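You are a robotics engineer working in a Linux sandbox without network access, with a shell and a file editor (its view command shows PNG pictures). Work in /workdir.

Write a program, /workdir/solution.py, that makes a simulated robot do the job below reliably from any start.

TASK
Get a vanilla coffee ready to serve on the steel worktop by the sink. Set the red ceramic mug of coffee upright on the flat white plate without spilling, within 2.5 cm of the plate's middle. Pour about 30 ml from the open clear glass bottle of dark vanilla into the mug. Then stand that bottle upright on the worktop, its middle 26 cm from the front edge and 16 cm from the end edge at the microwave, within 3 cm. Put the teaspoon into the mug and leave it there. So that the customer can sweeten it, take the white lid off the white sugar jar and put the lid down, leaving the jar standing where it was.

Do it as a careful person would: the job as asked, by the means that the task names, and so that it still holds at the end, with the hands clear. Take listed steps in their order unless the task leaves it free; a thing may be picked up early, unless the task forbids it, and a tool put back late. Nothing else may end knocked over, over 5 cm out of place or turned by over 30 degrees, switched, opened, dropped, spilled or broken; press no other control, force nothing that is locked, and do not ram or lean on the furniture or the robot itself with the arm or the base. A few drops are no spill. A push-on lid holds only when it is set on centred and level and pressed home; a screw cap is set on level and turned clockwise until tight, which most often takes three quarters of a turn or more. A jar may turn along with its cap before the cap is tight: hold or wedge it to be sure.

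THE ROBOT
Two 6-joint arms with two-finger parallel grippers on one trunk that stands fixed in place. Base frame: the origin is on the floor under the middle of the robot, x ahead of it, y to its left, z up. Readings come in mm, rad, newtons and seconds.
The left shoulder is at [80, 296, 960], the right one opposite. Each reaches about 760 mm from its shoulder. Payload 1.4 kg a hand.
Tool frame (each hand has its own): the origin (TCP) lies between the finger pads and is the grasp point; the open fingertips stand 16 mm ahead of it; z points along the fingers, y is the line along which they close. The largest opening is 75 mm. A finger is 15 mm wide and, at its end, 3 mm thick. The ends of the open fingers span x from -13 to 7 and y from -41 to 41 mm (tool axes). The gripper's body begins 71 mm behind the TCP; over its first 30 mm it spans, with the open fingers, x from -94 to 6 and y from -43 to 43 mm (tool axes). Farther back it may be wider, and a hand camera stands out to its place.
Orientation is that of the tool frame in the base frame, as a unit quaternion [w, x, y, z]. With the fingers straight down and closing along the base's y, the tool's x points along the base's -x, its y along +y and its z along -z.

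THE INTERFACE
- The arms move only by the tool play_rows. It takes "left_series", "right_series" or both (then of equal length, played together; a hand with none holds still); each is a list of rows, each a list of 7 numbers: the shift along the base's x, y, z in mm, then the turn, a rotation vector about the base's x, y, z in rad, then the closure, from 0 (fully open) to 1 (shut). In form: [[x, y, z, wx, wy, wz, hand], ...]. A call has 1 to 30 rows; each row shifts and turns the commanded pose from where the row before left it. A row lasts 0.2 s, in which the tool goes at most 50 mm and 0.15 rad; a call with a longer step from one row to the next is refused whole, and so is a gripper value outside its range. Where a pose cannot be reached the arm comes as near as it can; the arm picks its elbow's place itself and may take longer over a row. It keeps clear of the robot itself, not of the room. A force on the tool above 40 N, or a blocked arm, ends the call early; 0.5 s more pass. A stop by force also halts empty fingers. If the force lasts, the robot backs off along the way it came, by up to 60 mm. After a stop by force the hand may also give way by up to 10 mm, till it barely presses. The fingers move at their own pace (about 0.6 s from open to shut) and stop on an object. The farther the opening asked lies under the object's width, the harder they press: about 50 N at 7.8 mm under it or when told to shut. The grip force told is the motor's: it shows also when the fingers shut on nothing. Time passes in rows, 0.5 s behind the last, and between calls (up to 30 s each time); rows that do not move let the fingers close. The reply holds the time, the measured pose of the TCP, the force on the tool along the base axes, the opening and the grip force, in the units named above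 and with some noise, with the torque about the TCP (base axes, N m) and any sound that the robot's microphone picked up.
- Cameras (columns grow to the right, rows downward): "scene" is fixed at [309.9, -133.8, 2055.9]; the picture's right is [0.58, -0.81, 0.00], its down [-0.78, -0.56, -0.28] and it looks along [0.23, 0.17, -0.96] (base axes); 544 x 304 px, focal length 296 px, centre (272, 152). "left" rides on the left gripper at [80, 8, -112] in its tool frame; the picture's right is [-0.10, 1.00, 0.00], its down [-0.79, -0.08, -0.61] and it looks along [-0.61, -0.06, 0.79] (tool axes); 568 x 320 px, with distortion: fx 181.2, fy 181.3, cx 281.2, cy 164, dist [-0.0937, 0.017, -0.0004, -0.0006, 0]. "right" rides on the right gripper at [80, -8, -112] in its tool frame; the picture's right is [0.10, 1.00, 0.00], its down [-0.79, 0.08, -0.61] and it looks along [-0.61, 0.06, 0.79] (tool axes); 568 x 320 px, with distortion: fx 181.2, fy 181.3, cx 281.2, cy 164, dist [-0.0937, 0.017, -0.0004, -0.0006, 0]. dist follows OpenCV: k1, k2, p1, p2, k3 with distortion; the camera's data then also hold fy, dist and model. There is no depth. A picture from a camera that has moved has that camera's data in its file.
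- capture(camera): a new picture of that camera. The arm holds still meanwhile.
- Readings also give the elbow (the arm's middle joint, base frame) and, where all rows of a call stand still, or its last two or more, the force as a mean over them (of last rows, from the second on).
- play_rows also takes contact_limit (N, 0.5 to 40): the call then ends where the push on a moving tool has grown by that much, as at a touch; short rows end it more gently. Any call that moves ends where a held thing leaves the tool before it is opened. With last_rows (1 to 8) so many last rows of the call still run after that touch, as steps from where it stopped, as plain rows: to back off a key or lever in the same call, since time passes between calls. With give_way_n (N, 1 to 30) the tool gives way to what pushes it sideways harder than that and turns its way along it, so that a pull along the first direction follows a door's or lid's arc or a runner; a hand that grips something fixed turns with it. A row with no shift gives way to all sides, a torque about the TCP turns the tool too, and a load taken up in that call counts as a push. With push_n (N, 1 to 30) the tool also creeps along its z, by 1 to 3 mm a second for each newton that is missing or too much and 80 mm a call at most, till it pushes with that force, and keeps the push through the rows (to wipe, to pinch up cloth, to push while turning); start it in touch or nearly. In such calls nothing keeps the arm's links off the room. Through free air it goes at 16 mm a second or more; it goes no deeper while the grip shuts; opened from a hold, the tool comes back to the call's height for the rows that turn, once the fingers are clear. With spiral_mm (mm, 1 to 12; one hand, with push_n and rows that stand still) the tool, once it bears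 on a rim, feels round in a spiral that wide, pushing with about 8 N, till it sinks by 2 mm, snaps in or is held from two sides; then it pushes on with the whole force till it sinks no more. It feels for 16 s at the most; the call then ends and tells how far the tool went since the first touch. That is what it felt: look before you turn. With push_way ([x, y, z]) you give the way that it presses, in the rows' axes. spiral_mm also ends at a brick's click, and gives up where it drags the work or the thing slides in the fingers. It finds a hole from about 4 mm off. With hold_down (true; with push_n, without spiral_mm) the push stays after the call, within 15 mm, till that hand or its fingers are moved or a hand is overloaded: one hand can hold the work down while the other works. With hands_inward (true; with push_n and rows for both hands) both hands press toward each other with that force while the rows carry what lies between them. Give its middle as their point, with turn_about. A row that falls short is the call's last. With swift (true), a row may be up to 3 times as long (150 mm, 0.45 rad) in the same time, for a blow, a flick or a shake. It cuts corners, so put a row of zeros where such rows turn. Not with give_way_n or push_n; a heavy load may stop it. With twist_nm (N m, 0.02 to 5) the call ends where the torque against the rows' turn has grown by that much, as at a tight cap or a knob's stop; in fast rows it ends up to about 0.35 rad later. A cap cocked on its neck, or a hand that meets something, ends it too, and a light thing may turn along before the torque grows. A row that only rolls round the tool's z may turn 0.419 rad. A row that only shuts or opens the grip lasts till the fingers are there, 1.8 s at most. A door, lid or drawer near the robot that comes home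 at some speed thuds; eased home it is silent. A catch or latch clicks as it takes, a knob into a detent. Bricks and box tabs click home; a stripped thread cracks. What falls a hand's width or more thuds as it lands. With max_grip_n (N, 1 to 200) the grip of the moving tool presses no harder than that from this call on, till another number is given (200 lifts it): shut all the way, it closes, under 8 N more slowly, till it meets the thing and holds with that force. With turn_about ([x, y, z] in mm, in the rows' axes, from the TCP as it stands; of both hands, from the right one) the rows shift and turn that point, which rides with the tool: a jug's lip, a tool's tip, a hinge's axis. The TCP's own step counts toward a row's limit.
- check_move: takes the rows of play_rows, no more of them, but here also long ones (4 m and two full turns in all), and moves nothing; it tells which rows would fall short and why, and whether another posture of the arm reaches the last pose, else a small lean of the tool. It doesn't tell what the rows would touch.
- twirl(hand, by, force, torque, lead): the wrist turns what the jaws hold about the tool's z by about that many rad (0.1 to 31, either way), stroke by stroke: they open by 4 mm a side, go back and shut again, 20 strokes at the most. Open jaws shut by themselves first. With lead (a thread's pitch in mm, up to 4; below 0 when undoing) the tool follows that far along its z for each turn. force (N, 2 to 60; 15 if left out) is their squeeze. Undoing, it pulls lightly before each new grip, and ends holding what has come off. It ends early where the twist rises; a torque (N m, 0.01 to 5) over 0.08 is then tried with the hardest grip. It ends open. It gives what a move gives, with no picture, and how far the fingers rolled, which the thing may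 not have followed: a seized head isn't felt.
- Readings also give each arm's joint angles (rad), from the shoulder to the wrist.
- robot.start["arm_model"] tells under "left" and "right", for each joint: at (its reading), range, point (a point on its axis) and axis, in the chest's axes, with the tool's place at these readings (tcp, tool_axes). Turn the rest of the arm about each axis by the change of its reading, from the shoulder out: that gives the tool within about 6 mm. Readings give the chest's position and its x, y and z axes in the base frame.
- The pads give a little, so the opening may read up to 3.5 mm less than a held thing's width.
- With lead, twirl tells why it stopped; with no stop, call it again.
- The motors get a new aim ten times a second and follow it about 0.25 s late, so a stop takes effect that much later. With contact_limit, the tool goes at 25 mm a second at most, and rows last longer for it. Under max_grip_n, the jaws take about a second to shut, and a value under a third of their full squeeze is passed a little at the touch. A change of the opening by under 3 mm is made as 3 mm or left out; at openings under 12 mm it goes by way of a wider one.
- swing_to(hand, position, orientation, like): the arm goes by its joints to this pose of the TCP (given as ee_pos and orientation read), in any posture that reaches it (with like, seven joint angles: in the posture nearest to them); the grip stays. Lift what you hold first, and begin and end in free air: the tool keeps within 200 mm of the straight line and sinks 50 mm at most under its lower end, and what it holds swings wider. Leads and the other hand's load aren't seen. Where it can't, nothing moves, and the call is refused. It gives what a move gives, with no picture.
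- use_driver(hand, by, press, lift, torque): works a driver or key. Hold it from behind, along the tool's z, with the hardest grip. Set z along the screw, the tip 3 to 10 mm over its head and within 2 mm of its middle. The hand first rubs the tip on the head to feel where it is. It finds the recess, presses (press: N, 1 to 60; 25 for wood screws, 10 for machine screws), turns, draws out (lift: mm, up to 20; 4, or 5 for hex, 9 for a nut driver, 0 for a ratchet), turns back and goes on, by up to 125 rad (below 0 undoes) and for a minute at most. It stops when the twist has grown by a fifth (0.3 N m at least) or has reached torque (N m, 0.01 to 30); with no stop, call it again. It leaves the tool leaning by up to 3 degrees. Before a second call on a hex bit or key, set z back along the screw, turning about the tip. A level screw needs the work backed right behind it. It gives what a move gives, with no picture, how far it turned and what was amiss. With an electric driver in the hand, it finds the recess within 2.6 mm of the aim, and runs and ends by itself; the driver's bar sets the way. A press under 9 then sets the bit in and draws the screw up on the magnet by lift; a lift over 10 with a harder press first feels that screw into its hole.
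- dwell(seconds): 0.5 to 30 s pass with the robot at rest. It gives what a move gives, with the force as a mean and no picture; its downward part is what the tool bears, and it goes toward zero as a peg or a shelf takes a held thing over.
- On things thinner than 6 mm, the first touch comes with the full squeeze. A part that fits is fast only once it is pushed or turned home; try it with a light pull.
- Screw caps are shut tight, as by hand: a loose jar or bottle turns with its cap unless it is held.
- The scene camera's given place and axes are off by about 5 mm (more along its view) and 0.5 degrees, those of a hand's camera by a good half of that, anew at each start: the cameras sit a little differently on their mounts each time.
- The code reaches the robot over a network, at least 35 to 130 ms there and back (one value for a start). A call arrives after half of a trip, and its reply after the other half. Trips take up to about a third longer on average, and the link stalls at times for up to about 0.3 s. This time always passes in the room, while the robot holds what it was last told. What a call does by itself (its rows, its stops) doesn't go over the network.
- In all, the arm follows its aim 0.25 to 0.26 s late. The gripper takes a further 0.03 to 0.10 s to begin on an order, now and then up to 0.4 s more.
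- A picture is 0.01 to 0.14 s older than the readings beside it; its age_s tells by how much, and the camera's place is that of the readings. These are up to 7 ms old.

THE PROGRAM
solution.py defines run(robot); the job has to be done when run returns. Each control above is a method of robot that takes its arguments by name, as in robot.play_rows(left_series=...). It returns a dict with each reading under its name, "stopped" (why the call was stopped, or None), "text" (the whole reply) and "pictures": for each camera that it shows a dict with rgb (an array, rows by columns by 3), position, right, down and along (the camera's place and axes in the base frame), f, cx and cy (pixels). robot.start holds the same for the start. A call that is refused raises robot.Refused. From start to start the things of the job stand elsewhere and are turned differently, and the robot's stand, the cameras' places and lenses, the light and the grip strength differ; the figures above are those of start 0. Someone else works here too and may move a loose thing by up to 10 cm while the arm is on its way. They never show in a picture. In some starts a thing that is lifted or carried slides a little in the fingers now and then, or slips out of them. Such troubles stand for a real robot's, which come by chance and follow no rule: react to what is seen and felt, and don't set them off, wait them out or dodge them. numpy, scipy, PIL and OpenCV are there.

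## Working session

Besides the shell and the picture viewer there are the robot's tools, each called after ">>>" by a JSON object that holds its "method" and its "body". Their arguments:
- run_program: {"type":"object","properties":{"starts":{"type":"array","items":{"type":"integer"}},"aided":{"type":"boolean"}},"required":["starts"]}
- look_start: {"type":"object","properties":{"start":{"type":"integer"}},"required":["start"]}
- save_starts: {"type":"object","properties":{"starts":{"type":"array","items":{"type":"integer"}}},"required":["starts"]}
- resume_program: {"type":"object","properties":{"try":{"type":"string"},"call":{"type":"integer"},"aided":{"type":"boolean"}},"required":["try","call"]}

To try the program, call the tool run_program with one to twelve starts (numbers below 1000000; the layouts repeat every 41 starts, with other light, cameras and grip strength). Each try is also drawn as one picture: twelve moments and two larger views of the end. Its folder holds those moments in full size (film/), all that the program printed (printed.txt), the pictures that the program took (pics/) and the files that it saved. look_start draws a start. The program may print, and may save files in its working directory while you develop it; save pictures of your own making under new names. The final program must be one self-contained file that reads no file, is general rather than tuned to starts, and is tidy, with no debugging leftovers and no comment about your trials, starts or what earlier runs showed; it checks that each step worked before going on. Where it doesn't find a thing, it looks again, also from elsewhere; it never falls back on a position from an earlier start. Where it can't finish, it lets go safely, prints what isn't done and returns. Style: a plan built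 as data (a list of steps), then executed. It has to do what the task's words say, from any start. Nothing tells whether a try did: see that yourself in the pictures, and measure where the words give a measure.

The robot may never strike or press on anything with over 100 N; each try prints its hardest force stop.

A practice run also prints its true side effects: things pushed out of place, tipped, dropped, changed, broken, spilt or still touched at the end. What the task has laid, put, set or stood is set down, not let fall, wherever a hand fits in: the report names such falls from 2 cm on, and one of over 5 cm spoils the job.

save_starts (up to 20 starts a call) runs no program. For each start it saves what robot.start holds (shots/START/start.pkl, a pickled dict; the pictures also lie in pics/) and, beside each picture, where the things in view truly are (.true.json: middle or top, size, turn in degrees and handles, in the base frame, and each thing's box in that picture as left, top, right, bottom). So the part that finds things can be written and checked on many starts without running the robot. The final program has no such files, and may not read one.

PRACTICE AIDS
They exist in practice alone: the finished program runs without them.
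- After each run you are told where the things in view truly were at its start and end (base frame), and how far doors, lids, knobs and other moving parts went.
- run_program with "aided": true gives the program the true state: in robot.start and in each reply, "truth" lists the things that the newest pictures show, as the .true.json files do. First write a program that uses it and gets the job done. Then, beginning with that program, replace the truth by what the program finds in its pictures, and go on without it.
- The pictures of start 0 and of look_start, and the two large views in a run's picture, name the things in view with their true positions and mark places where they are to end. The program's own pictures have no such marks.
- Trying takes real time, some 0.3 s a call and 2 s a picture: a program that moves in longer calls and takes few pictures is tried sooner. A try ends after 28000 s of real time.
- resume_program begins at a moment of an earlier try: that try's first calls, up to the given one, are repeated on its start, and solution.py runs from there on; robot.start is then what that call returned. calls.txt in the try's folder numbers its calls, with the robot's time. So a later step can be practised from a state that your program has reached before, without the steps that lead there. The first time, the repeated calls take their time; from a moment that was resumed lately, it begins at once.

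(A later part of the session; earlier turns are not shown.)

```bash
cd /workdir; ls; wc -l src/*; cat src/a_geo.py src/b_arm.py
```

```text
crop.py
dv.py
fit1.py
geo.py
k_.py
kin.py
lay.py
loc.py
mont.py
off.py
offall.sh
old
ov.py
pics
rl.py
runs
shots
showlog.py
solution.py
src
start0
t0.py
t1.py
t10.py
t2.py
t2b.py
t3.py
t4.py
t5.py
t6.py
t7.py
t8.py
t9.py
util.py
v
vp.py
x1.py
x2.py
  188 src/a_geo.py
  158 src/b_arm.py
  368 src/c_see.py
  259 src/d_world.py
  427 src/e_plan.py
  361 src/f_job.py
   38 src/z_dev.py
 1799 total
"""Gets a vanilla coffee ready to serve: mug on the plate, vanilla, spoon, sugar jar opened.

Lengths are in mm and angles in degrees. A pose is a 4 x 4 matrix in the base frame, and
most functions take whole arrays of poses. A ball is a row (x, y, z, radius).
"""
from collections import Counter, namedtuple
from dataclasses import dataclass, replace
from functools import cache, partial
from itertools import product

import cv2
import numpy as np
from numpy.linalg import inv, norm
from scipy import ndimage
from scipy.sparse.csgraph import dijkstra
from scipy.spatial.distance import cdist
from scipy.spatial.transform import Rotation


class Trouble(Exception):
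    """Something did not go as planned; the step may be tried again."""


# ---------------------------------------------------------------- geometry

def sin(angle):
    return np.sin(np.radians(angle))


def cos(angle):
    return np.cos(np.radians(angle))


def bearing(x, y):
    return np.degrees(np.arctan2(y, x))


def wrap(angle):
    return (angle + 180) % 360 - 180


def columns(*values):
    return np.stack(np.broadcast_arrays(*values), -1).astype(float)


def combos(*ranges):
    """Every combination of the ranges' values, as one flat array per range."""
    return [values.ravel() for values in np.meshgrid(*ranges, indexing="ij")]


def turn(axis, angle):
    """Poses that turn about x, y or z (axis 0, 1 or 2)."""
    pose = np.tile(np.eye(4), np.shape(angle) + (1, 1))
    i, j = (axis + 1) % 3, (axis + 2) % 3
    pose[..., i, i] = pose[..., j, j] = cos(angle)
    pose[..., j, i] = sin(angle)
    pose[..., i, j] = -sin(angle)
    return pose


def shift(x=0, y=0, z=0):
    offset = columns(x, y, z)
    pose = np.tile(np.eye(4), offset.shape[:-1] + (1, 1))
    pose[..., :3, 3] = offset
    return pose


def twist(vector):
    """The pose that turns by a rotation vector."""
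    pose = np.eye(4)
    pose[:3, :3] = Rotation.from_rotvec(np.array(vector, float), degrees=True).as_matrix()
    return pose


def rotation_between(first, second):
    """The rotation vectors, about the base's axes, that lead from first to second."""
    change = second[..., :3, :3] @ first[..., :3, :3].swapaxes(-1, -2)
    return Rotation.from_matrix(change).as_rotvec(degrees=True)


def origin(pose):
    return pose[..., :3, 3]


def apart(first, second):
    """The level distance between poses."""
    return norm((origin(first) - origin(second))[..., :2], axis=-1)


def heading(tool):
    """Which way a hand with level jaws faces."""
    return bearing(tool[..., 1, 1], -tool[..., 0, 1])


def placed(pose, points):
    """Points or balls that are given in a pose's frame, in the base frame."""
    moved = points[..., :3] @ pose[..., :3, :3].swapaxes(-1, -2) + pose[..., None, :3, 3]
    rest = np.broadcast_to(points[..., 3:], moved.shape[:-1] + (points.shape[-1] - 3,))
    return np.concatenate([moved, rest], -1)


def straight(first, second, count=9):
    """Poses evenly along the straight way from one pose to another."""
    spin, step = rotation_between(first, second), origin(second) - origin(first)
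    shares = np.linspace(0, 1, count)
    poses = np.array([twist(share * spin) @ first for share in shares])
    poses[:, :3, 3] = origin(first) + shares[:, None] * step
    return poses


def aimed(yaw, pitch, roll=0):
    """Tool orientations: pitch 0 is level, 90 is down; at roll 0 the camera hangs below."""
    return turn(2, yaw) @ turn(1, pitch) @ turn(0, roll) @ turn(1, 90)


# ---------------------------------------------------------------- the arms' build

SIDES = {"left": 1, "right": -1}
LOWEST = np.array([-147.8, -88.0, 2.0, -88.0, -88.0, -118.0])
HIGHEST = np.array([147.8, 118.0, 175.0, 88.0, 88.0, 118.0])
LINKS = (shift(), shift(20), shift(z=264) @ turn(1, -90), shift(245, 0, 60), shift(74), shift())
FLANGE = turn(1, 90) @ shift(44, 0, 166.3)
JOINT_AXES = (2, 1, 1, 1, 2, 0)
WIDEST = 75.0
NO_BALLS = np.zeros((0, 4))


def arm_base(side):
    return np.array([60.0, 300.0 * SIDES[side], 960.0])


def joint_frames(side, joints):
    """The poses of the six joints and of the tool."""
    frames = [shift(*arm_base(side))]
    for index, (link, axis) in enumerate(zip(LINKS, JOINT_AXES)):
        frames.append(frames[-1] @ link @ turn(axis, joints[..., index]))
    return frames[1:] + [frames[-1] @ FLANGE]


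def tool_pose(side, joints):
    return joint_frames(side, joints)[-1]


def solve_joints(side, pose, offsets=0):
    """The joints for tool poses, and how far they lie inside their limits (below 0: no way)."""
    wrist = pose @ inv(FLANGE)
    x, y, z = np.moveaxis(origin(wrist) - arm_base(side), -1, 0)
    swing = bearing(x, y)
    rest = turn(2, -swing) @ wrist
    pitch = bearing(rest[..., 0, 0], -rest[..., 2, 0])
    yaw = np.degrees(np.arcsin(np.clip(rest[..., 1, 0], -1, 1)))
    roll = bearing(rest[..., 1, 1], -rest[..., 1, 2])
    out, up = np.hypot(x, y) - 20 - 74 * cos(pitch), z + 74 * sin(pitch)
    upper, fore, span = 264, np.hypot(245, 60), np.hypot(out, up)
    bend = np.clip((upper ** 2 + span ** 2 - fore ** 2) / (2 * upper * span), -1, 1)
    shoulder = bearing(up, out) - np.degrees(np.arccos(bend))
    slope = bearing(out - upper * sin(shoulder), upper * cos(shoulder) - up) + bearing(245, 60)
    joints = columns(swing, shoulder, slope - shoulder + 90, pitch - slope, yaw, roll)
    room = np.minimum(joints - offsets - LOWEST, HIGHEST - joints + offsets).min(-1)
    return joints, np.minimum(room, upper + fore - span)


def finger_balls(opening):
    outline = [(5, 14, 3), (-4, 14, 3), (4, 0, 6), (-17, 0, 6), (2, -18, 10), (-15, -18, 10),
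               (-33, -18, 10), (-1, -36, 16), (-25, -36, 16), (-48, -36, 16), (-70, -50, 14),
               (-89, -57, 14), (-5, -57, 24), (-38, -57, 24), (-10, -82, 30), (-48, -82, 30)]
    return np.array([(x, sign * (opening + thick) / 2, z, thick / 2 + 1)
                     for sign in (-1, 1) for x, z, thick in outline])


def palm_balls(side):
    """The gripper's body, motor and camera, in the tool frame."""
    plate = [(x, y, -80, 13) for x in (-84, -57, -30, -4) for y in (-33, 0, 33)]
    motor = [(-44, 0, -110, 30), (-44, 0, -140, 32), (-44, 0, -166, 36), (-85, 0, -95, 15)]
    camera = [(86, 8 * SIDES[side], -124, 16), (50, 0, -126, 8), (20, 0, -126, 8)]
    return np.array(plate + motor + camera, float)


def arm_balls(side, joints, opening, extra=NO_BALLS):
    """Balls that fill the fingers, the palm, the links and whatever else rides on the tool."""
    frames = joint_frames(side, joints)
    upper = np.array([(0, 0, z, 40.0) for z in (90, 150, 210, 264)])
    fore = np.array([(x, 0, 55, 38.0) for x in (0, 50, 100, 150, 200, 245)])
    return np.concatenate([
        placed(frames[6], np.vstack([finger_balls(opening), palm_balls(side)])),
        placed(frames[1], upper), placed(frames[2], fore),
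        placed(frames[3], np.array([(30, 0, 10, 38.0), (70, 0, 45, 38.0), (70, 0, 85, 40.0)])),
        placed(frames[6], extra)], -2)


# ---------------------------------------------------------------- moving an arm

STIFFNESS = np.radians([80, 80, 80, 10, 10, 10]) * 1000    # N mm per degree at each joint
STRIDE, SWEEP = 42.0, 7.0                                  # the longest shift and turn of a row


class Arm:
    """One arm. Its joints are soft and read a little wrong; its moves allow for both."""

    def __init__(self, robot, side, readings):
        self.robot, self.side, self.readings = robot, side, readings
        self.offsets = np.zeros(6)      # true joints minus read joints
        self.trim = np.zeros(6)         # by how much the joints trail their command
        self.aim = self.read            # the joints last commanded
        self.target = self.read         # the true joints last wanted
        self.gap = self.opening         # the opening last commanded
        self.grasp = None               # set for as long as the fingers are around a thing
        self.held = None                # that thing's name, once they are shut on it
        self.pull = 0.0                 # the upward force on it, in N
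        self.mount = inv(self.pose) @ camera_pose(readings["pictures"][side])

    @property
    def read(self):
        angles, sign = np.degrees(self.readings[self.side + "_joint angles"]), SIDES[self.side]
        return np.array([-sign * angles[0], angles[1], angles[3], angles[4],
                         sign * (angles[5] - 90), -sign * angles[6]])

    @property
    def opening(self):
        return self.readings[self.side + "_opening"]

    @property
    def joints(self):
        return self.read + self.offsets

    @property
    def pose(self):
        return tool_pose(self.side, self.joints)

    @property
    def held_pose(self):
        return self.pose @ inv(self.grasp.tool)

    @property
    def load(self):
        return load_balls(self.held, self.grasp.tool) if self.held else NO_BALLS

    def balls(self):
        return arm_balls(self.side, self.joints, self.opening, self.load)

    def feels_thing(self):
        """Whether the shut fingers stand as far apart as the grasp wants."""
        return self.gap == 0 and self.grasp.width[0] < self.opening < self.grasp.width[1]

    def play(self, aims):
        """Plays one row to each of the joint aims."""
        poses = tool_pose(self.side, np.vstack([self.aim, aims]))
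        rows = np.column_stack([np.diff(origin(poses), axis=0),
                                np.radians(rotation_between(poses[:-1], poses[1:])),
                                np.full(len(aims), np.clip(1 - self.gap / WIDEST, 0, 1))])
        reply = self.robot.play_rows(**{self.side + "_series": rows.tolist()})
        self.readings.update(reply)
        self.aim = aims[-1]
        if reply["stopped"]:
            self.aim = self.read
            raise Trouble(f"the {self.side} arm was stopped: {reply['stopped']}")

    def glide(self, aims, pace):
        """Moves smoothly through joint aims."""
        corners = np.vstack([self.aim, aims])
        fine = resampled(corners, np.arange(len(corners)), np.arange(0, len(aims) + 0.01, 0.1))
        poses = tool_pose(self.side, fine)
        effort = np.max([norm(np.diff(origin(poses), axis=0), axis=1) / STRIDE,
                         norm(rotation_between(poses[:-1], poses[1:]), axis=1) / SWEEP,
                         np.abs(np.diff(fine, axis=0)).max(1) / (1.5 * SWEEP)], axis=0)
        clock = np.append(0, np.cumsum(effort + 1e-6)) / pace
        calls = int(np.ceil(clock[-1] / 26))
        span = clock[-1] / calls
        rows = np.arange(np.ceil(span) + 2)
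        ticks = np.cumsum(np.minimum(np.minimum(rows + 1, rows[::-1] + 1), 3))
        for call in range(calls):
            self.play(resampled(fine, clock, span * (call + ticks / ticks[-1])))

    def give(self, joints):
        """By how much the joints have to be overdriven for each newton of pull."""
        if not self.pull:
            return 0
        *frames, tool = joint_frames(self.side, joints)
        middle = origin(tool @ inv(self.grasp.tool) @ shift(z=self.grasp.tool[2, 3]))
        return columns(*(np.cross(frame[..., :3, axis], middle - origin(frame))[..., 2]
                         for frame, axis in zip(frames, JOINT_AXES))) / STIFFNESS

    def follow(self, joints, pace=1.0):
        """Moves through true joints."""
        joints = np.atleast_2d(joints)
        self.target = joints[-1]
        aims = joints - self.offsets + self.trim + self.pull * self.give(joints)
        self.glide(np.clip(aims, LOWEST, HIGHEST), pace)

    def slide(self, poses, pace):
        """Moves through tool poses, or as near to them as the arm gets."""
        joints, room = solve_joints(self.side, poses, self.offsets)
        if room.min() < -12:
            raise Trouble(f"the {self.side} arm cannot reach")
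        self.follow(joints, pace)

    def shift_to(self, pose, pace=0.4):
        self.slide(straight(tool_pose(self.side, self.target), pose, 6)[1:], pace)

    def settle(self, within=2.0):
        """Makes up for what the joints still trail; the hand must be free to move."""
        for _ in range(3):
            wanted = tool_pose(self.side, self.target)
            miss = norm(origin(wanted) - origin(self.pose))
            if miss < within and norm(rotation_between(wanted, self.pose)) < within:
                return
            if miss > 35:
                raise Trouble(f"the {self.side} hand is held back")
            self.trim = self.trim + self.target - self.joints
            self.follow(self.target, 0.5)

    def bear(self, pull):
        """Changes the pull on the held thing without moving it."""
        self.pull = pull
        self.follow(self.target, 0.3)

    def touch_down(self, pose):
        """Lowers the hand to a pose, and farther for as long as it meets nothing."""
        self.shift_to(pose, 0.15)
        self.bear(0.0)
        for depth in range(4, 30, 4):
            height = self.pose[2, 3]
            self.shift_to(shift(z=-depth) @ pose, 0.1)
            if height - self.pose[2, 3] < 1.5:
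                return
        raise Trouble(f"the {self.side} hand found nothing under it")

    def relax(self):
        """Stops pressing on whatever the hand touches."""
        self.pull, self.target = 0.0, self.joints
        self.glide([self.read], 0.4)

    def grip(self, gap):
        self.gap = gap
        self.play(np.array([self.aim] * 2))


def resampled(values, clock, times):
    return np.column_stack([np.interp(times, clock, column) for column in values.T])


def camera_pose(picture):
    pose = shift(*picture["position"])
    left, _, right = np.linalg.svd(columns(picture["right"], picture["down"], picture["along"]))
    pose[:3, :3] = left @ right
    return pose
```

```bash
cd /workdir; cat src/e_plan.py
```

```text
# ---------------------------------------------------------------- keeping clear

COMFORT, TIGHT = 25.0, 6.0      # clearance that is ample, and the least that is accepted
NO_WAY = -1000.0                # the merit of what cannot be done
HOME = (25, -35, 90, 82, -20, 12)       # the left arm's joints when it is out of the way


def mirrored(side, joints):
    """The left arm's joints, for either arm."""
    sign = SIDES[side]
    return np.array(joints, float) * (sign, 1, 1, 1, sign, sign)


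def fittings(corner):
    """Boxes around the room's fittings as (low corner, high corner); the first is the worktop."""
    front, end = corner
    far = 3000
    return np.array([((front - 5, -far, 0), (far, far, TOP)),
                     ((front + 80, -far, 0), (far, end - 775, TOP + 6)),            # sink's rim
                     ((front + 300, end - 1120, 0), (far, end - 980, TOP + 380)),   # tap
                     ((front, -far, 0), (far, end - 1350, TOP + 300)),              # beyond the sink
                     ((front - 40, end + 15, 0), (far, far, TOP + 15)),             # trolley
                     ((front + 135, end + 90, 0), (far, far, TOP + 230)),           # microwave
                     ((front + 590, -far, 0), (far, far, far)),                     # wall
                     ((-far, -far, 0), (140, far, 905)),                            # robot's stand
                     ((-far, -40, 0), (0, 40, far))], np.float32)                   # its mast


def box_gap(points, box):
    outside = [np.maximum(low - values, values - high) for values, low, high in zip(points, *box)]
    return np.sqrt(sum(np.maximum(gap, 0) ** 2 for gap in outside)) + np.minimum(np.max(outside, 0), 0)


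def post_gap(points, post):
    x, y, top, radius = post
    beside, above = np.sqrt((points[0] - x) ** 2 + (points[1] - y) ** 2) - radius, points[2] - top
    return np.where((beside > 0) & (above > 0), np.sqrt(beside ** 2 + above ** 2), np.maximum(beside, above))


def ball_gaps(balls, others):
    """For each set of balls, its least distance from the other balls."""
    gaps = cdist(balls[..., :3].reshape(-1, 3), others[:, :3]) - others[:, 3]
    return (gaps.min(1).reshape(balls.shape[:-1]) - balls[..., 3]).min(-1)


def sight_gaps(eyes, targets, balls):
    """For each eye, by how much the balls miss its lines of sight to the targets."""
    lines = targets - eyes[:, None]
    lengths = norm(lines, axis=-1, keepdims=True)
    toward = balls[..., :3] - eyes[:, None]
    along = (lines / lengths) @ toward.swapaxes(-1, -2)
    nearest = np.clip(along, 0, lengths)
    squares = (toward ** 2).sum(-1)[:, None] - 2 * nearest * along + nearest ** 2
    return (np.sqrt(np.maximum(squares, 0)) - balls[..., None, :, 3]).min((1, 2), initial=1e3)


def posts_of(world, skip):
    """Upright cylinders around all things but the named one."""
    posts = [placed(thing.pose, thing.shape.posts()) for thing in world.things.values() if thing.name != skip]
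    if "mug" in world.things:
        posts.append(placed(world.things["mug"].pose, HANDLE_POSTS))
    return np.vstack(posts).astype(np.float32)


class Space:
    """The room that one arm has with this opening and load; the thing named by skip does not count."""

    def __init__(self, world, arm, opening, load=NO_BALLS, skip=None):
        self.arm, self.opening, self.load = arm, opening, load
        self.boxes, self.posts = fittings(world.corner), posts_of(world, skip)
        self.others = world.other(arm).balls()

    def gaps(self, joints, touching=True):
        """The clearance at each set of joints; fingers and load may be touching the worktop."""
        balls = arm_balls(self.arm.side, joints, self.opening, self.load)
        *points, radii = np.moveaxis(balls, -1, 0).astype(np.float32)
        over = 2 * (box_gap(points, self.boxes[0]) - radii)
        if touching:
            over = over[:, len(finger_balls(0)):balls.shape[1] - len(self.load)]
        gaps = np.full_like(radii, 1e3)
        for box in self.boxes[1:]:
            gaps = np.minimum(gaps, box_gap(points, box))
        for post in self.posts:
            gaps = np.minimum(gaps, post_gap(points, post))
        return np.min([(gaps - radii).min(1), over.min(1), ball_gaps(balls, self.others)], axis=0)

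    def comfort(self, poses):
        """For tool poses, the lesser of clearance and room in the joints."""
        joints, room = solve_joints(self.arm.side, poses, self.arm.offsets)
        comfort = np.where(room > 0.3, np.minimum(TIGHT + 2 * room, COMFORT), NO_WAY)
        within = np.flatnonzero(comfort > 0)
        for start in range(0, len(within), 400):
            part = within[start:start + 400]
            comfort[part] = np.minimum(comfort[part], self.gaps(joints[part]))
        return comfort

    def merit(self, ways):
        """How good each row of tool poses is: its least comfort, less a toll for a bent wrist."""
        joints, room = solve_joints(self.arm.side, ways, self.arm.offsets)
        comfort = np.where((room > 0.3).all(-1), COMFORT, NO_WAY)
        for index in range(ways.shape[-3]):
            alive = comfort >= TIGHT
            comfort[alive] = np.minimum(comfort[alive], self.comfort(ways[alive][:, index]))
        toll = np.abs(joints[..., 4:]).mean(-2) @ (0.04, 0.01)
        return np.where(comfort >= TIGHT, comfort - toll, NO_WAY)


def route(start, goal, nodes, scale, clearance, wanted, dislike):
    """The best way from start to goal through some of the nodes, as closely spaced states."""
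    least = np.clip(clearance(np.array([start, goal])).min(), -20, TIGHT) - 2
    nodes = np.vstack([start, goal, nodes[clearance(nodes) > TIGHT + 4][:300]])
    lengths = cdist(nodes * scale, nodes * scale)
    costs, tested = lengths * (1 + np.add.outer(dislike(nodes), dislike(nodes)) / 2) + 20, set()

    def leg(first, second):
        return np.linspace(nodes[first], nodes[second], int(lengths[first, second] / 12) + 3)
    for attempt in range(700):
        totals, before = dijkstra(costs, indices=0, return_predecessors=True)
        if np.isinf(totals[1]):
            break
        way = [1]
        while way[0]:
            way.insert(0, before[way[0]])
        legs = list(zip(way, way[1:]))
        if tested.issuperset(legs):
            return np.vstack([leg(*pair)[1:] for pair in legs])
        for first, second in set(legs) - tested:
            tested |= {(first, second), (second, first)}
            gaps = clearance(leg(first, second)[1:-1])
            toll = 1 + (12 if attempt < 150 else 0) * np.mean(np.maximum(1 - gaps / wanted, 0) ** 2)
            costs[first, second] *= toll if gaps.min() > least else np.inf
            costs[second, first] = costs[first, second]
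    raise Trouble("no free way was found")


def scattered(start, goal, spread, count):
    """Random states around the way from start to goal."""
    random = np.random.default_rng(0)
    return (start + np.clip(random.uniform(-0.3, 1.3, (count, 1)), 0, 1) * (goal - start)
            + random.normal(size=(count, len(spread))) * spread * random.uniform(0.1, 1.3, (count, 1)))


def ways_out(tool):
    """Steps upward and backward from a tool's pose, which help a route out of a tight place."""
    back, up = combos((0, 30, 70, 120), (0, 25, 60, 110, 170))
    radial = bearing(*origin(tool)[:2])
    return np.vstack([columns(-back * cos(angle), -back * sin(angle), up)[1:]
                      for angle in (bearing(*tool[:2, 2]), radial)])


def free_route(space, goal):
    """Joints along a way for an arm that is free to turn its hand."""
    arm = space.arm
    exits = [solve_joints(arm.side, shift(*ways_out(tool).T) @ tool)[0]
             for tool in (arm.pose, tool_pose(arm.side, goal))]
    nodes = np.clip(np.vstack(exits + [scattered(arm.joints, goal, (15, 22, 22, 25, 20, 20), 900)]),
                    LOWEST + arm.offsets + (2, 2, 20, 2, 2, 2), HIGHEST + arm.offsets - (2, 2, 15, 2, 2, 2))
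    return route(arm.joints, goal, nodes, np.array([8, 7, 7, 4, 3, 2]),
                 partial(space.gaps, touching=False), 50, lambda joints: np.zeros(len(joints)))


def level_route(space, goal):
    """Tool poses along a low way on which the held thing stays upright, to a pose of the tool."""
    arm = space.arm
    grasp = turn(2, -heading(arm.grasp.tool)) @ arm.grasp.tool
    ends = (tool_pose(arm.side, arm.target), goal)
    first, last = (np.append(origin(tool @ inv(grasp)), heading(tool)) for tool in ends)

    def tools(states):
        return shift(*states.T[:3]) @ turn(2, states.T[3]) @ grasp
    floor = min(first[2], last[2])
    nodes = np.vstack([state + columns(*ways_out(tool).T, 0) for state, tool in zip((first, last), ends)]
                      + [scattered(first, last, (110, 110, 130, 25), 2000)])
    nodes[:, 2] = np.maximum(nodes[:, 2], floor)
    return tools(route(first, last, nodes, np.array([1, 1, 1, 2]),
                       lambda states: space.comfort(tools(states)), 22,
                       lambda states: (states[:, 2] - floor) / 50))


# ---------------------------------------------------------------- ways to hold the things

@dataclass(frozen=True, eq=False)
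class Grasp:
    """How a hand takes a thing; the poses are the tool's, in the thing's frame."""
    tool: np.ndarray
    standoff: np.ndarray    # where the last look is taken and the straight approach begins
    lifted: np.ndarray      # where the thing is lifted to, and lowered from
    opening: float
    width: tuple            # the least and the most that the shut fingers may read
    cost: float
    all_round: bool = True  # whether it fits from any side

    def moved(self, pose):
        return replace(self, tool=pose @ self.tool, standoff=pose @ self.standoff, lifted=pose @ self.lifted)

    def way(self):
        return np.concatenate([straight(self.tool, self.standoff, 4), [self.lifted]])


def side_grasp(pitch, height, ahead, back, up, width, cost, opening=WIDEST):
    """Takes a round thing from its side, with its axis so far ahead of the TCP."""
    tool = shift(-ahead, 0, height) @ aimed(0, pitch)
    stretched = pitch < 15
    return Grasp(tool, shift(-back, 0, up) @ tool, shift(-15 * stretched, 0, 22) @ tool, opening, width, cost)


def rim_grasp(pitch, depth, side, cost):
    """Pinches the mug's wall, one finger inside but well above the coffee."""
    chord = depth / np.tan(np.radians(pitch)) + 13 * sin(pitch)
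    width = 39 - np.sqrt(35.5 ** 2 - chord ** 2 / 4)
    corner = shift(chord / 2 - 13 * sin(pitch), side * (39 - width / 2), MUG_RIM - depth)
    tool = corner @ aimed(0, pitch) @ shift(-7, 0, -16)
    return Grasp(tool, shift(-45, 0, 55) @ tool, shift(z=28) @ tool, width + 22, (1.5, width + 8), cost)


def handle_grasp(pitch, cost):
    """Pinches the upper bow of the mug's handle."""
    tool = shift(63, 0, 63) @ aimed(180, pitch)
    return Grasp(tool, shift(50, 0, 25) @ tool, shift(z=28) @ tool, 50, (4, 22), cost, False)


def spoon_grasp(pitch, yaw, cost):
    """Takes the spoon's handle with the fingertips on the worktop; at yaw 180 the bowl is behind."""
    tool = shift(-85) @ turn(2, yaw) @ shift(3 - 9 * (pitch > 75)) @ aimed(0, pitch) @ shift(-7, 0, -16)
    return Grasp(tool, shift(z=45) @ tool @ shift(z=-15), shift(z=28) @ tool, 30, (1.5, 15), cost, False)


HOLDING = side_grasp(25, 50, 9, 62, 12, (55, 67), 0)
POURING = [side_grasp(pitch, height, 0, back, up, (42, 54), cost + (up > 50))
           for pitch, height, cost in ((22, 65, 0), (28, 58, 1), (17, 75, 2))
           for back, up in ((65, 12), (35, 105))]
AT_FULL_STRETCH = [side_grasp(pitch, height, ahead, 55, 5, (34, 54), 4 + ahead / 3)
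                   for pitch, height in ((10, 89), (3, 105)) for ahead in (0, 10, 18)]
BY_THE_NECK = [side_grasp(pitch, height, ahead, 50 * cos(pitch), 50 * sin(abs(pitch)), (18, 32), cost, 55)
               for pitch, height, ahead, cost in ((60, 153, 8, 3), (45, 152, 7, 3), (30, 150, 6, 4),
                                                  (10, 146, 6, 6), (-6, 143, 12, 9))]
GRASPS = {
    "mug": [rim_grasp(pitch, depth, side, cost) for side in (-1, 1)
            for pitch, depth, cost in ((50, 24, 0), (65, 24, 1), (35, 22, 2), (25, 19, 7))] +
           [handle_grasp(35, 3), handle_grasp(24, 4)],
    "bottle": POURING + AT_FULL_STRETCH + BY_THE_NECK,
    "spoon": [spoon_grasp(pitch, yaw, cost) for yaw in (180, 0)
              for pitch, cost in ((90, 0), (80, 0), (70, 1), (55, 2), (42, 4))],
    "jar": [HOLDING],
    "open jar": [HOLDING],
    "lid": [side_grasp(pitch, 19, 5, 62, 25, (58, 70), cost) for pitch, cost in ((50, 0), (42, 1), (60, 1))],
}
SPINS = turn(2, np.arange(0, 360, 7.5))
UNSPUN = np.where(np.arange(len(SPINS)), NO_WAY, COMFORT)       # merits that allow no spin


def load_balls(name, tool):
    """The balls of a held thing in the tool frame, given the tool's pose in the thing's."""
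    balls = SHAPES[name].balls()
    return placed(inv(tool), np.vstack([balls, HANDLE_BALLS]) if name == "mug" else balls)


# ---------------------------------------------------------------- choosing how to do it

Choice = namedtuple("Choice", "merit arm grasp")
Pouring = namedtuple("Pouring", "merit tools lookout")      # tools: the poses for given tilts
TILTS = np.array([0, 30, 55, 75, 90, 108])      # of the bottle, from upright to emptied
RIM_CLEARANCE = 112                             # the spoon's rise from the mug's floor to over its rim


def blend(first, second):
    """The merit of doing two things: mostly that of the worse one."""
    return 0.85 * np.minimum(first, second) + 0.15 * np.maximum(first, second)


def possible(merit):
    return merit > NO_WAY / 10


def reach(world, name, poses, arm, grasp):
    """How well a hand can take or leave a thing, at each of its poses and with each spin."""
    ways = poses[..., None, None, :, :] @ SPINS[:, None] @ grasp.way()
    return Space(world, arm, grasp.opening, skip=name).merit(ways)


def takings(world, name):
    """The hands and grasps that can take a thing where it is, with their merits by spin."""
    for arm, grasp in product(world.arms.values(), GRASPS[name]):
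        merits = reach(world, name, world.things[name].pose, arm, grasp)
        merits = merits if grasp.all_round else np.minimum(merits, UNSPUN)
        if possible(merits.max()):
            yield merits, arm, grasp


def choose(world, name, use):
    """The best hand and grasp to take a thing; use tells their merit for what is to follow."""
    best = Choice(NO_WAY, None, None)
    for merits, arm, grasp in takings(world, name):
        merits = blend(merits, use(arm, grasp)) - grasp.cost
        if merits.max() > best.merit:
            best = Choice(merits.max(), arm, grasp.moved(SPINS[merits.argmax()]))
    return best


def free_spots(world, name, pose):
    """Poses on the worktop, the nearest first, and the spins with which a thing has room there."""
    x, y = combos(world.corner[0] + np.arange(0, 500, 30), world.corner[1] - np.arange(0, 800, 30))
    spots = shift(x, y, TOP) @ turn(2, bearing(*pose[:2, 0]))
    spots = spots[np.argsort(apart(spots, pose))]
    posts = SHAPES[name].posts()
    own = placed(spots[:, None] @ SPINS, np.vstack([posts, HANDLE_POSTS]) if name == "mug" else posts)
    gaps = ball_gaps(own * (1, 1, 0, 1), posts_of(world, name) * (1, 1, 0, 1))
    clear = (gaps > 25) & world.on_worktop(own[..., 0], own[..., 1], own[..., 3] + 20).all(-1)
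    some = np.flatnonzero(clear.any(1))[:120]
    return spots[some], clear[some]


def relay(world, name, pose, firsts, use):
    """Where best to set a thing down, after one of the first takings, so as to take it anew for a use."""
    spots, clear = free_spots(world, name, pose)
    at_spots = cache(partial(reach, world, name, spots))
    spun = np.add.outer(range(len(SPINS)), range(len(SPINS))) % len(SPINS)
    there = onward = np.full(clear.shape, NO_WAY)
    for merits, arm, grasp in firsts:
        there = np.maximum(there, blend(merits, at_spots(arm, grasp)[:, spun]).max(2) - grasp.cost)
    for arm, grasp in product(world.arms.values(), GRASPS[name]):
        if possible(np.max(use(arm, grasp))):
            merits = at_spots(arm, grasp)
            merits = merits.max(1, keepdims=True) if grasp.all_round else merits
            onward = np.maximum(onward, blend(merits, np.max(use(arm, grasp))) - grasp.cost)
    merits = np.where(clear, blend(there, onward), NO_WAY)
    spot, spin = np.unravel_index(np.argmax(merits - apart(spots, pose)[:, None] / 100), merits.shape)
    return merits[spot, spin], spots[spot] @ SPINS[spin]


def pour_tools(mug, grasp, facing, side, rise, tilt):
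    """Tool poses that tip the bottle over the mug toward a side of the hand, which keeps facing one way."""
    tipped = (turn(1, tilt) @ turn(2, side - heading(grasp.tool))
              @ shift(z=-SHAPES["bottle"].height) @ grasp.tool)
    back = np.interp(tilt, TILTS, (105, 58, 16, 13, 12, 10))
    up = np.interp(tilt, TILTS, (100, 105, 82, 66, 57, 52)) + rise * np.interp(tilt, (20, 55), (1, 0))
    way = facing - bearing(tipped[..., 0, 2], tipped[..., 1, 2])
    return shift(*origin(mug)) @ turn(2, way) @ shift(-back, 0, MUG_RIM + up) @ tipped


def lookouts(world, arm):
    """Postures in which the arm's camera looks into the mug: merits, joints, eyes and targets."""
    yaw, pitch, roll, across, down, distance = np.random.default_rng(0).uniform(
        (-110, -10, -118, -1.15, -0.55, 140), (110, 90, 118, 1.15, 0.55, 400), (120000, 6)).T
    cameras = aimed(yaw, pitch, roll) @ arm.mount
    rays = np.einsum("nij,nj->ni", cameras[:, :3, :3], columns(across, down, 1))
    rays /= norm(rays, axis=1, keepdims=True)
    mug = origin(world.things["mug"].pose)
    cameras[:, :3, 3] = mug + (0, 0, MUG_RIM) - distance[:, None] * rays
    steep = np.degrees(np.arctan2(45 - distance * rays[:, 2], 34 + distance * norm(rays[:, :2], axis=1)))
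    merits = COMFORT - (distance - 140) / 18 - ((steep - 51) / 4) ** 2
    joints, room = solve_joints(arm.side, cameras @ inv(arm.mount), arm.offsets)
    good = np.flatnonzero((steep > 41) & (steep < 60) & (room > 3))[:1500]
    good = good[Space(world, arm, WIDEST).gaps(joints[good], touching=False) > 20]
    far_wall = np.array([(34, 0, 50), (28, 20, 50), (28, -20, 50), (35, 0, 70.0)])
    targets = placed(shift(*mug) @ turn(2, bearing(*rays[good, :2].T)), far_wall)
    hands = arm_balls(arm.side, joints[good], WIDEST)[:, :len(finger_balls(0)) + 12]
    clear = sight_gaps(origin(cameras[good]), targets, hands) > 10
    return merits[good][clear], joints[good][clear], origin(cameras[good])[clear], targets[clear]


def plan_pour(world, watching, arm, grasp):
    """The best way to pour so that the stream misses the fingers and the other hand can watch."""
    best, watcher, mug = Pouring(NO_WAY, None, None), world.other(arm), world.things["mug"].pose
    views, postures, eyes, targets = watching[watcher]
    if origin(grasp.tool)[2] > 85 or not len(views):
        return best
    ways = np.array(combos(np.arange(-100, 101, 10), (-58, -45, 45, 58), (0, 60, 120)))
    tools = pour_tools(mug, grasp, *ways[..., None], TILTS)
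    space = Space(world, arm, 50, load_balls("bottle", grasp.tool), "bottle")
    space.others = arm_balls(watcher.side, mirrored(watcher.side, HOME), WIDEST)
    merits = space.merit(tools) - ways[2] / 40
    for index in np.argsort(-merits):
        if not possible(merits[index]) or blend(merits[index], views.max()) < best.merit + 1:
            break
        balls = arm_balls(arm.side, solve_joints(arm.side, tools[index])[0], 50, space.load)
        sight = sight_gaps(eyes, targets, balls[2:].reshape(-1, 4))
        scores = np.where(sight > 6, views - np.maximum(16 - sight, 0), NO_WAY)
        some = np.argsort(-scores)[:40]
        gaps = ball_gaps(arm_balls(watcher.side, postures[some], WIDEST), balls.reshape(-1, 4))
        scores = blend(merits[index], np.where(gaps > 20, scores[some] - np.maximum(35 - gaps, 0) / 2, NO_WAY))
        if scores.max() > best.merit:
            best = Pouring(scores.max(), partial(pour_tools, mug, grasp, *ways[:, index]),
                           postures[some[scores.argmax()]])
    return best


def leaning(way, lean, spin):
    """The spoon's pose in the mug's frame, its tip on the floor and its handle leaning that way."""
    return (turn(2, way) @ shift(z=MUG_FLOOR + 44) @ turn(1, lean) @ turn(2, spin)
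            @ shift(z=-44 / cos(lean)) @ turn(1, 90) @ shift(-22, 0, -10))


def dippings(world, arm, grasp):
    """The merits of putting the spoon into the mug in many poses, and those poses."""
    way, lean, spin = combos(np.arange(0, 360, 15), (8, 16, 24), np.arange(0, 360, 20))
    spoons = shift(*origin(world.things["mug"].pose)) @ leaning(way, lean, spin)
    tools = spoons @ grasp.tool
    ways = np.stack([tools, shift(z=RIM_CLEARANCE / 2) @ tools, shift(z=RIM_CLEARANCE) @ tools,
                     spoons @ grasp.standoff], 1)
    return Space(world, arm, grasp.opening, skip="spoon").merit(ways), spoons


def plan_opening(world):
    """Where the jar is to stand, how one hand holds it there and how the other takes its lid."""
    jar = world.things["jar"].pose
    places = np.concatenate([[jar], free_spots(world, "jar", jar)[0][:80]])
    holds = {arm: reach(world, "jar", places, arm, HOLDING) for arm in world.arms.values()}
    movable = np.max([blend(hold, hold[0]).max(1) for hold in holds.values()], axis=0)
    tolls = apart(places, jar) / 50 + 12 + np.maximum(12 - movable, 0)
    tolls[0] = 0
    best, opposite = (NO_WAY,), len(SPINS) // 2
    for holder, grasp in product(holds, GRASPS["lid"]):
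        puller, grasp = world.other(holder), grasp.moved(shift(z=LID_SEAT))
        pulls = reach(world, "jar", places, puller, grasp)
        for askew in range(-2, 3):
            merits = blend(holds[holder], np.roll(pulls, -opposite - askew, 1))
            merits -= grasp.cost + askew ** 2 + tolls[:, None]
            place, spin = np.unravel_index(merits.argmax(), merits.shape)
            if merits.max() > best[0]:
                best = (merits.max(), places[place], Choice(merits.max(), holder, HOLDING.moved(SPINS[spin])),
                        Choice(merits.max(), puller, grasp.moved(SPINS[spin] @ SPINS[opposite + askew])))
    if not possible(best[0]):
        raise Trouble("the two hands cannot meet at the jar")
    return best[1:]
```

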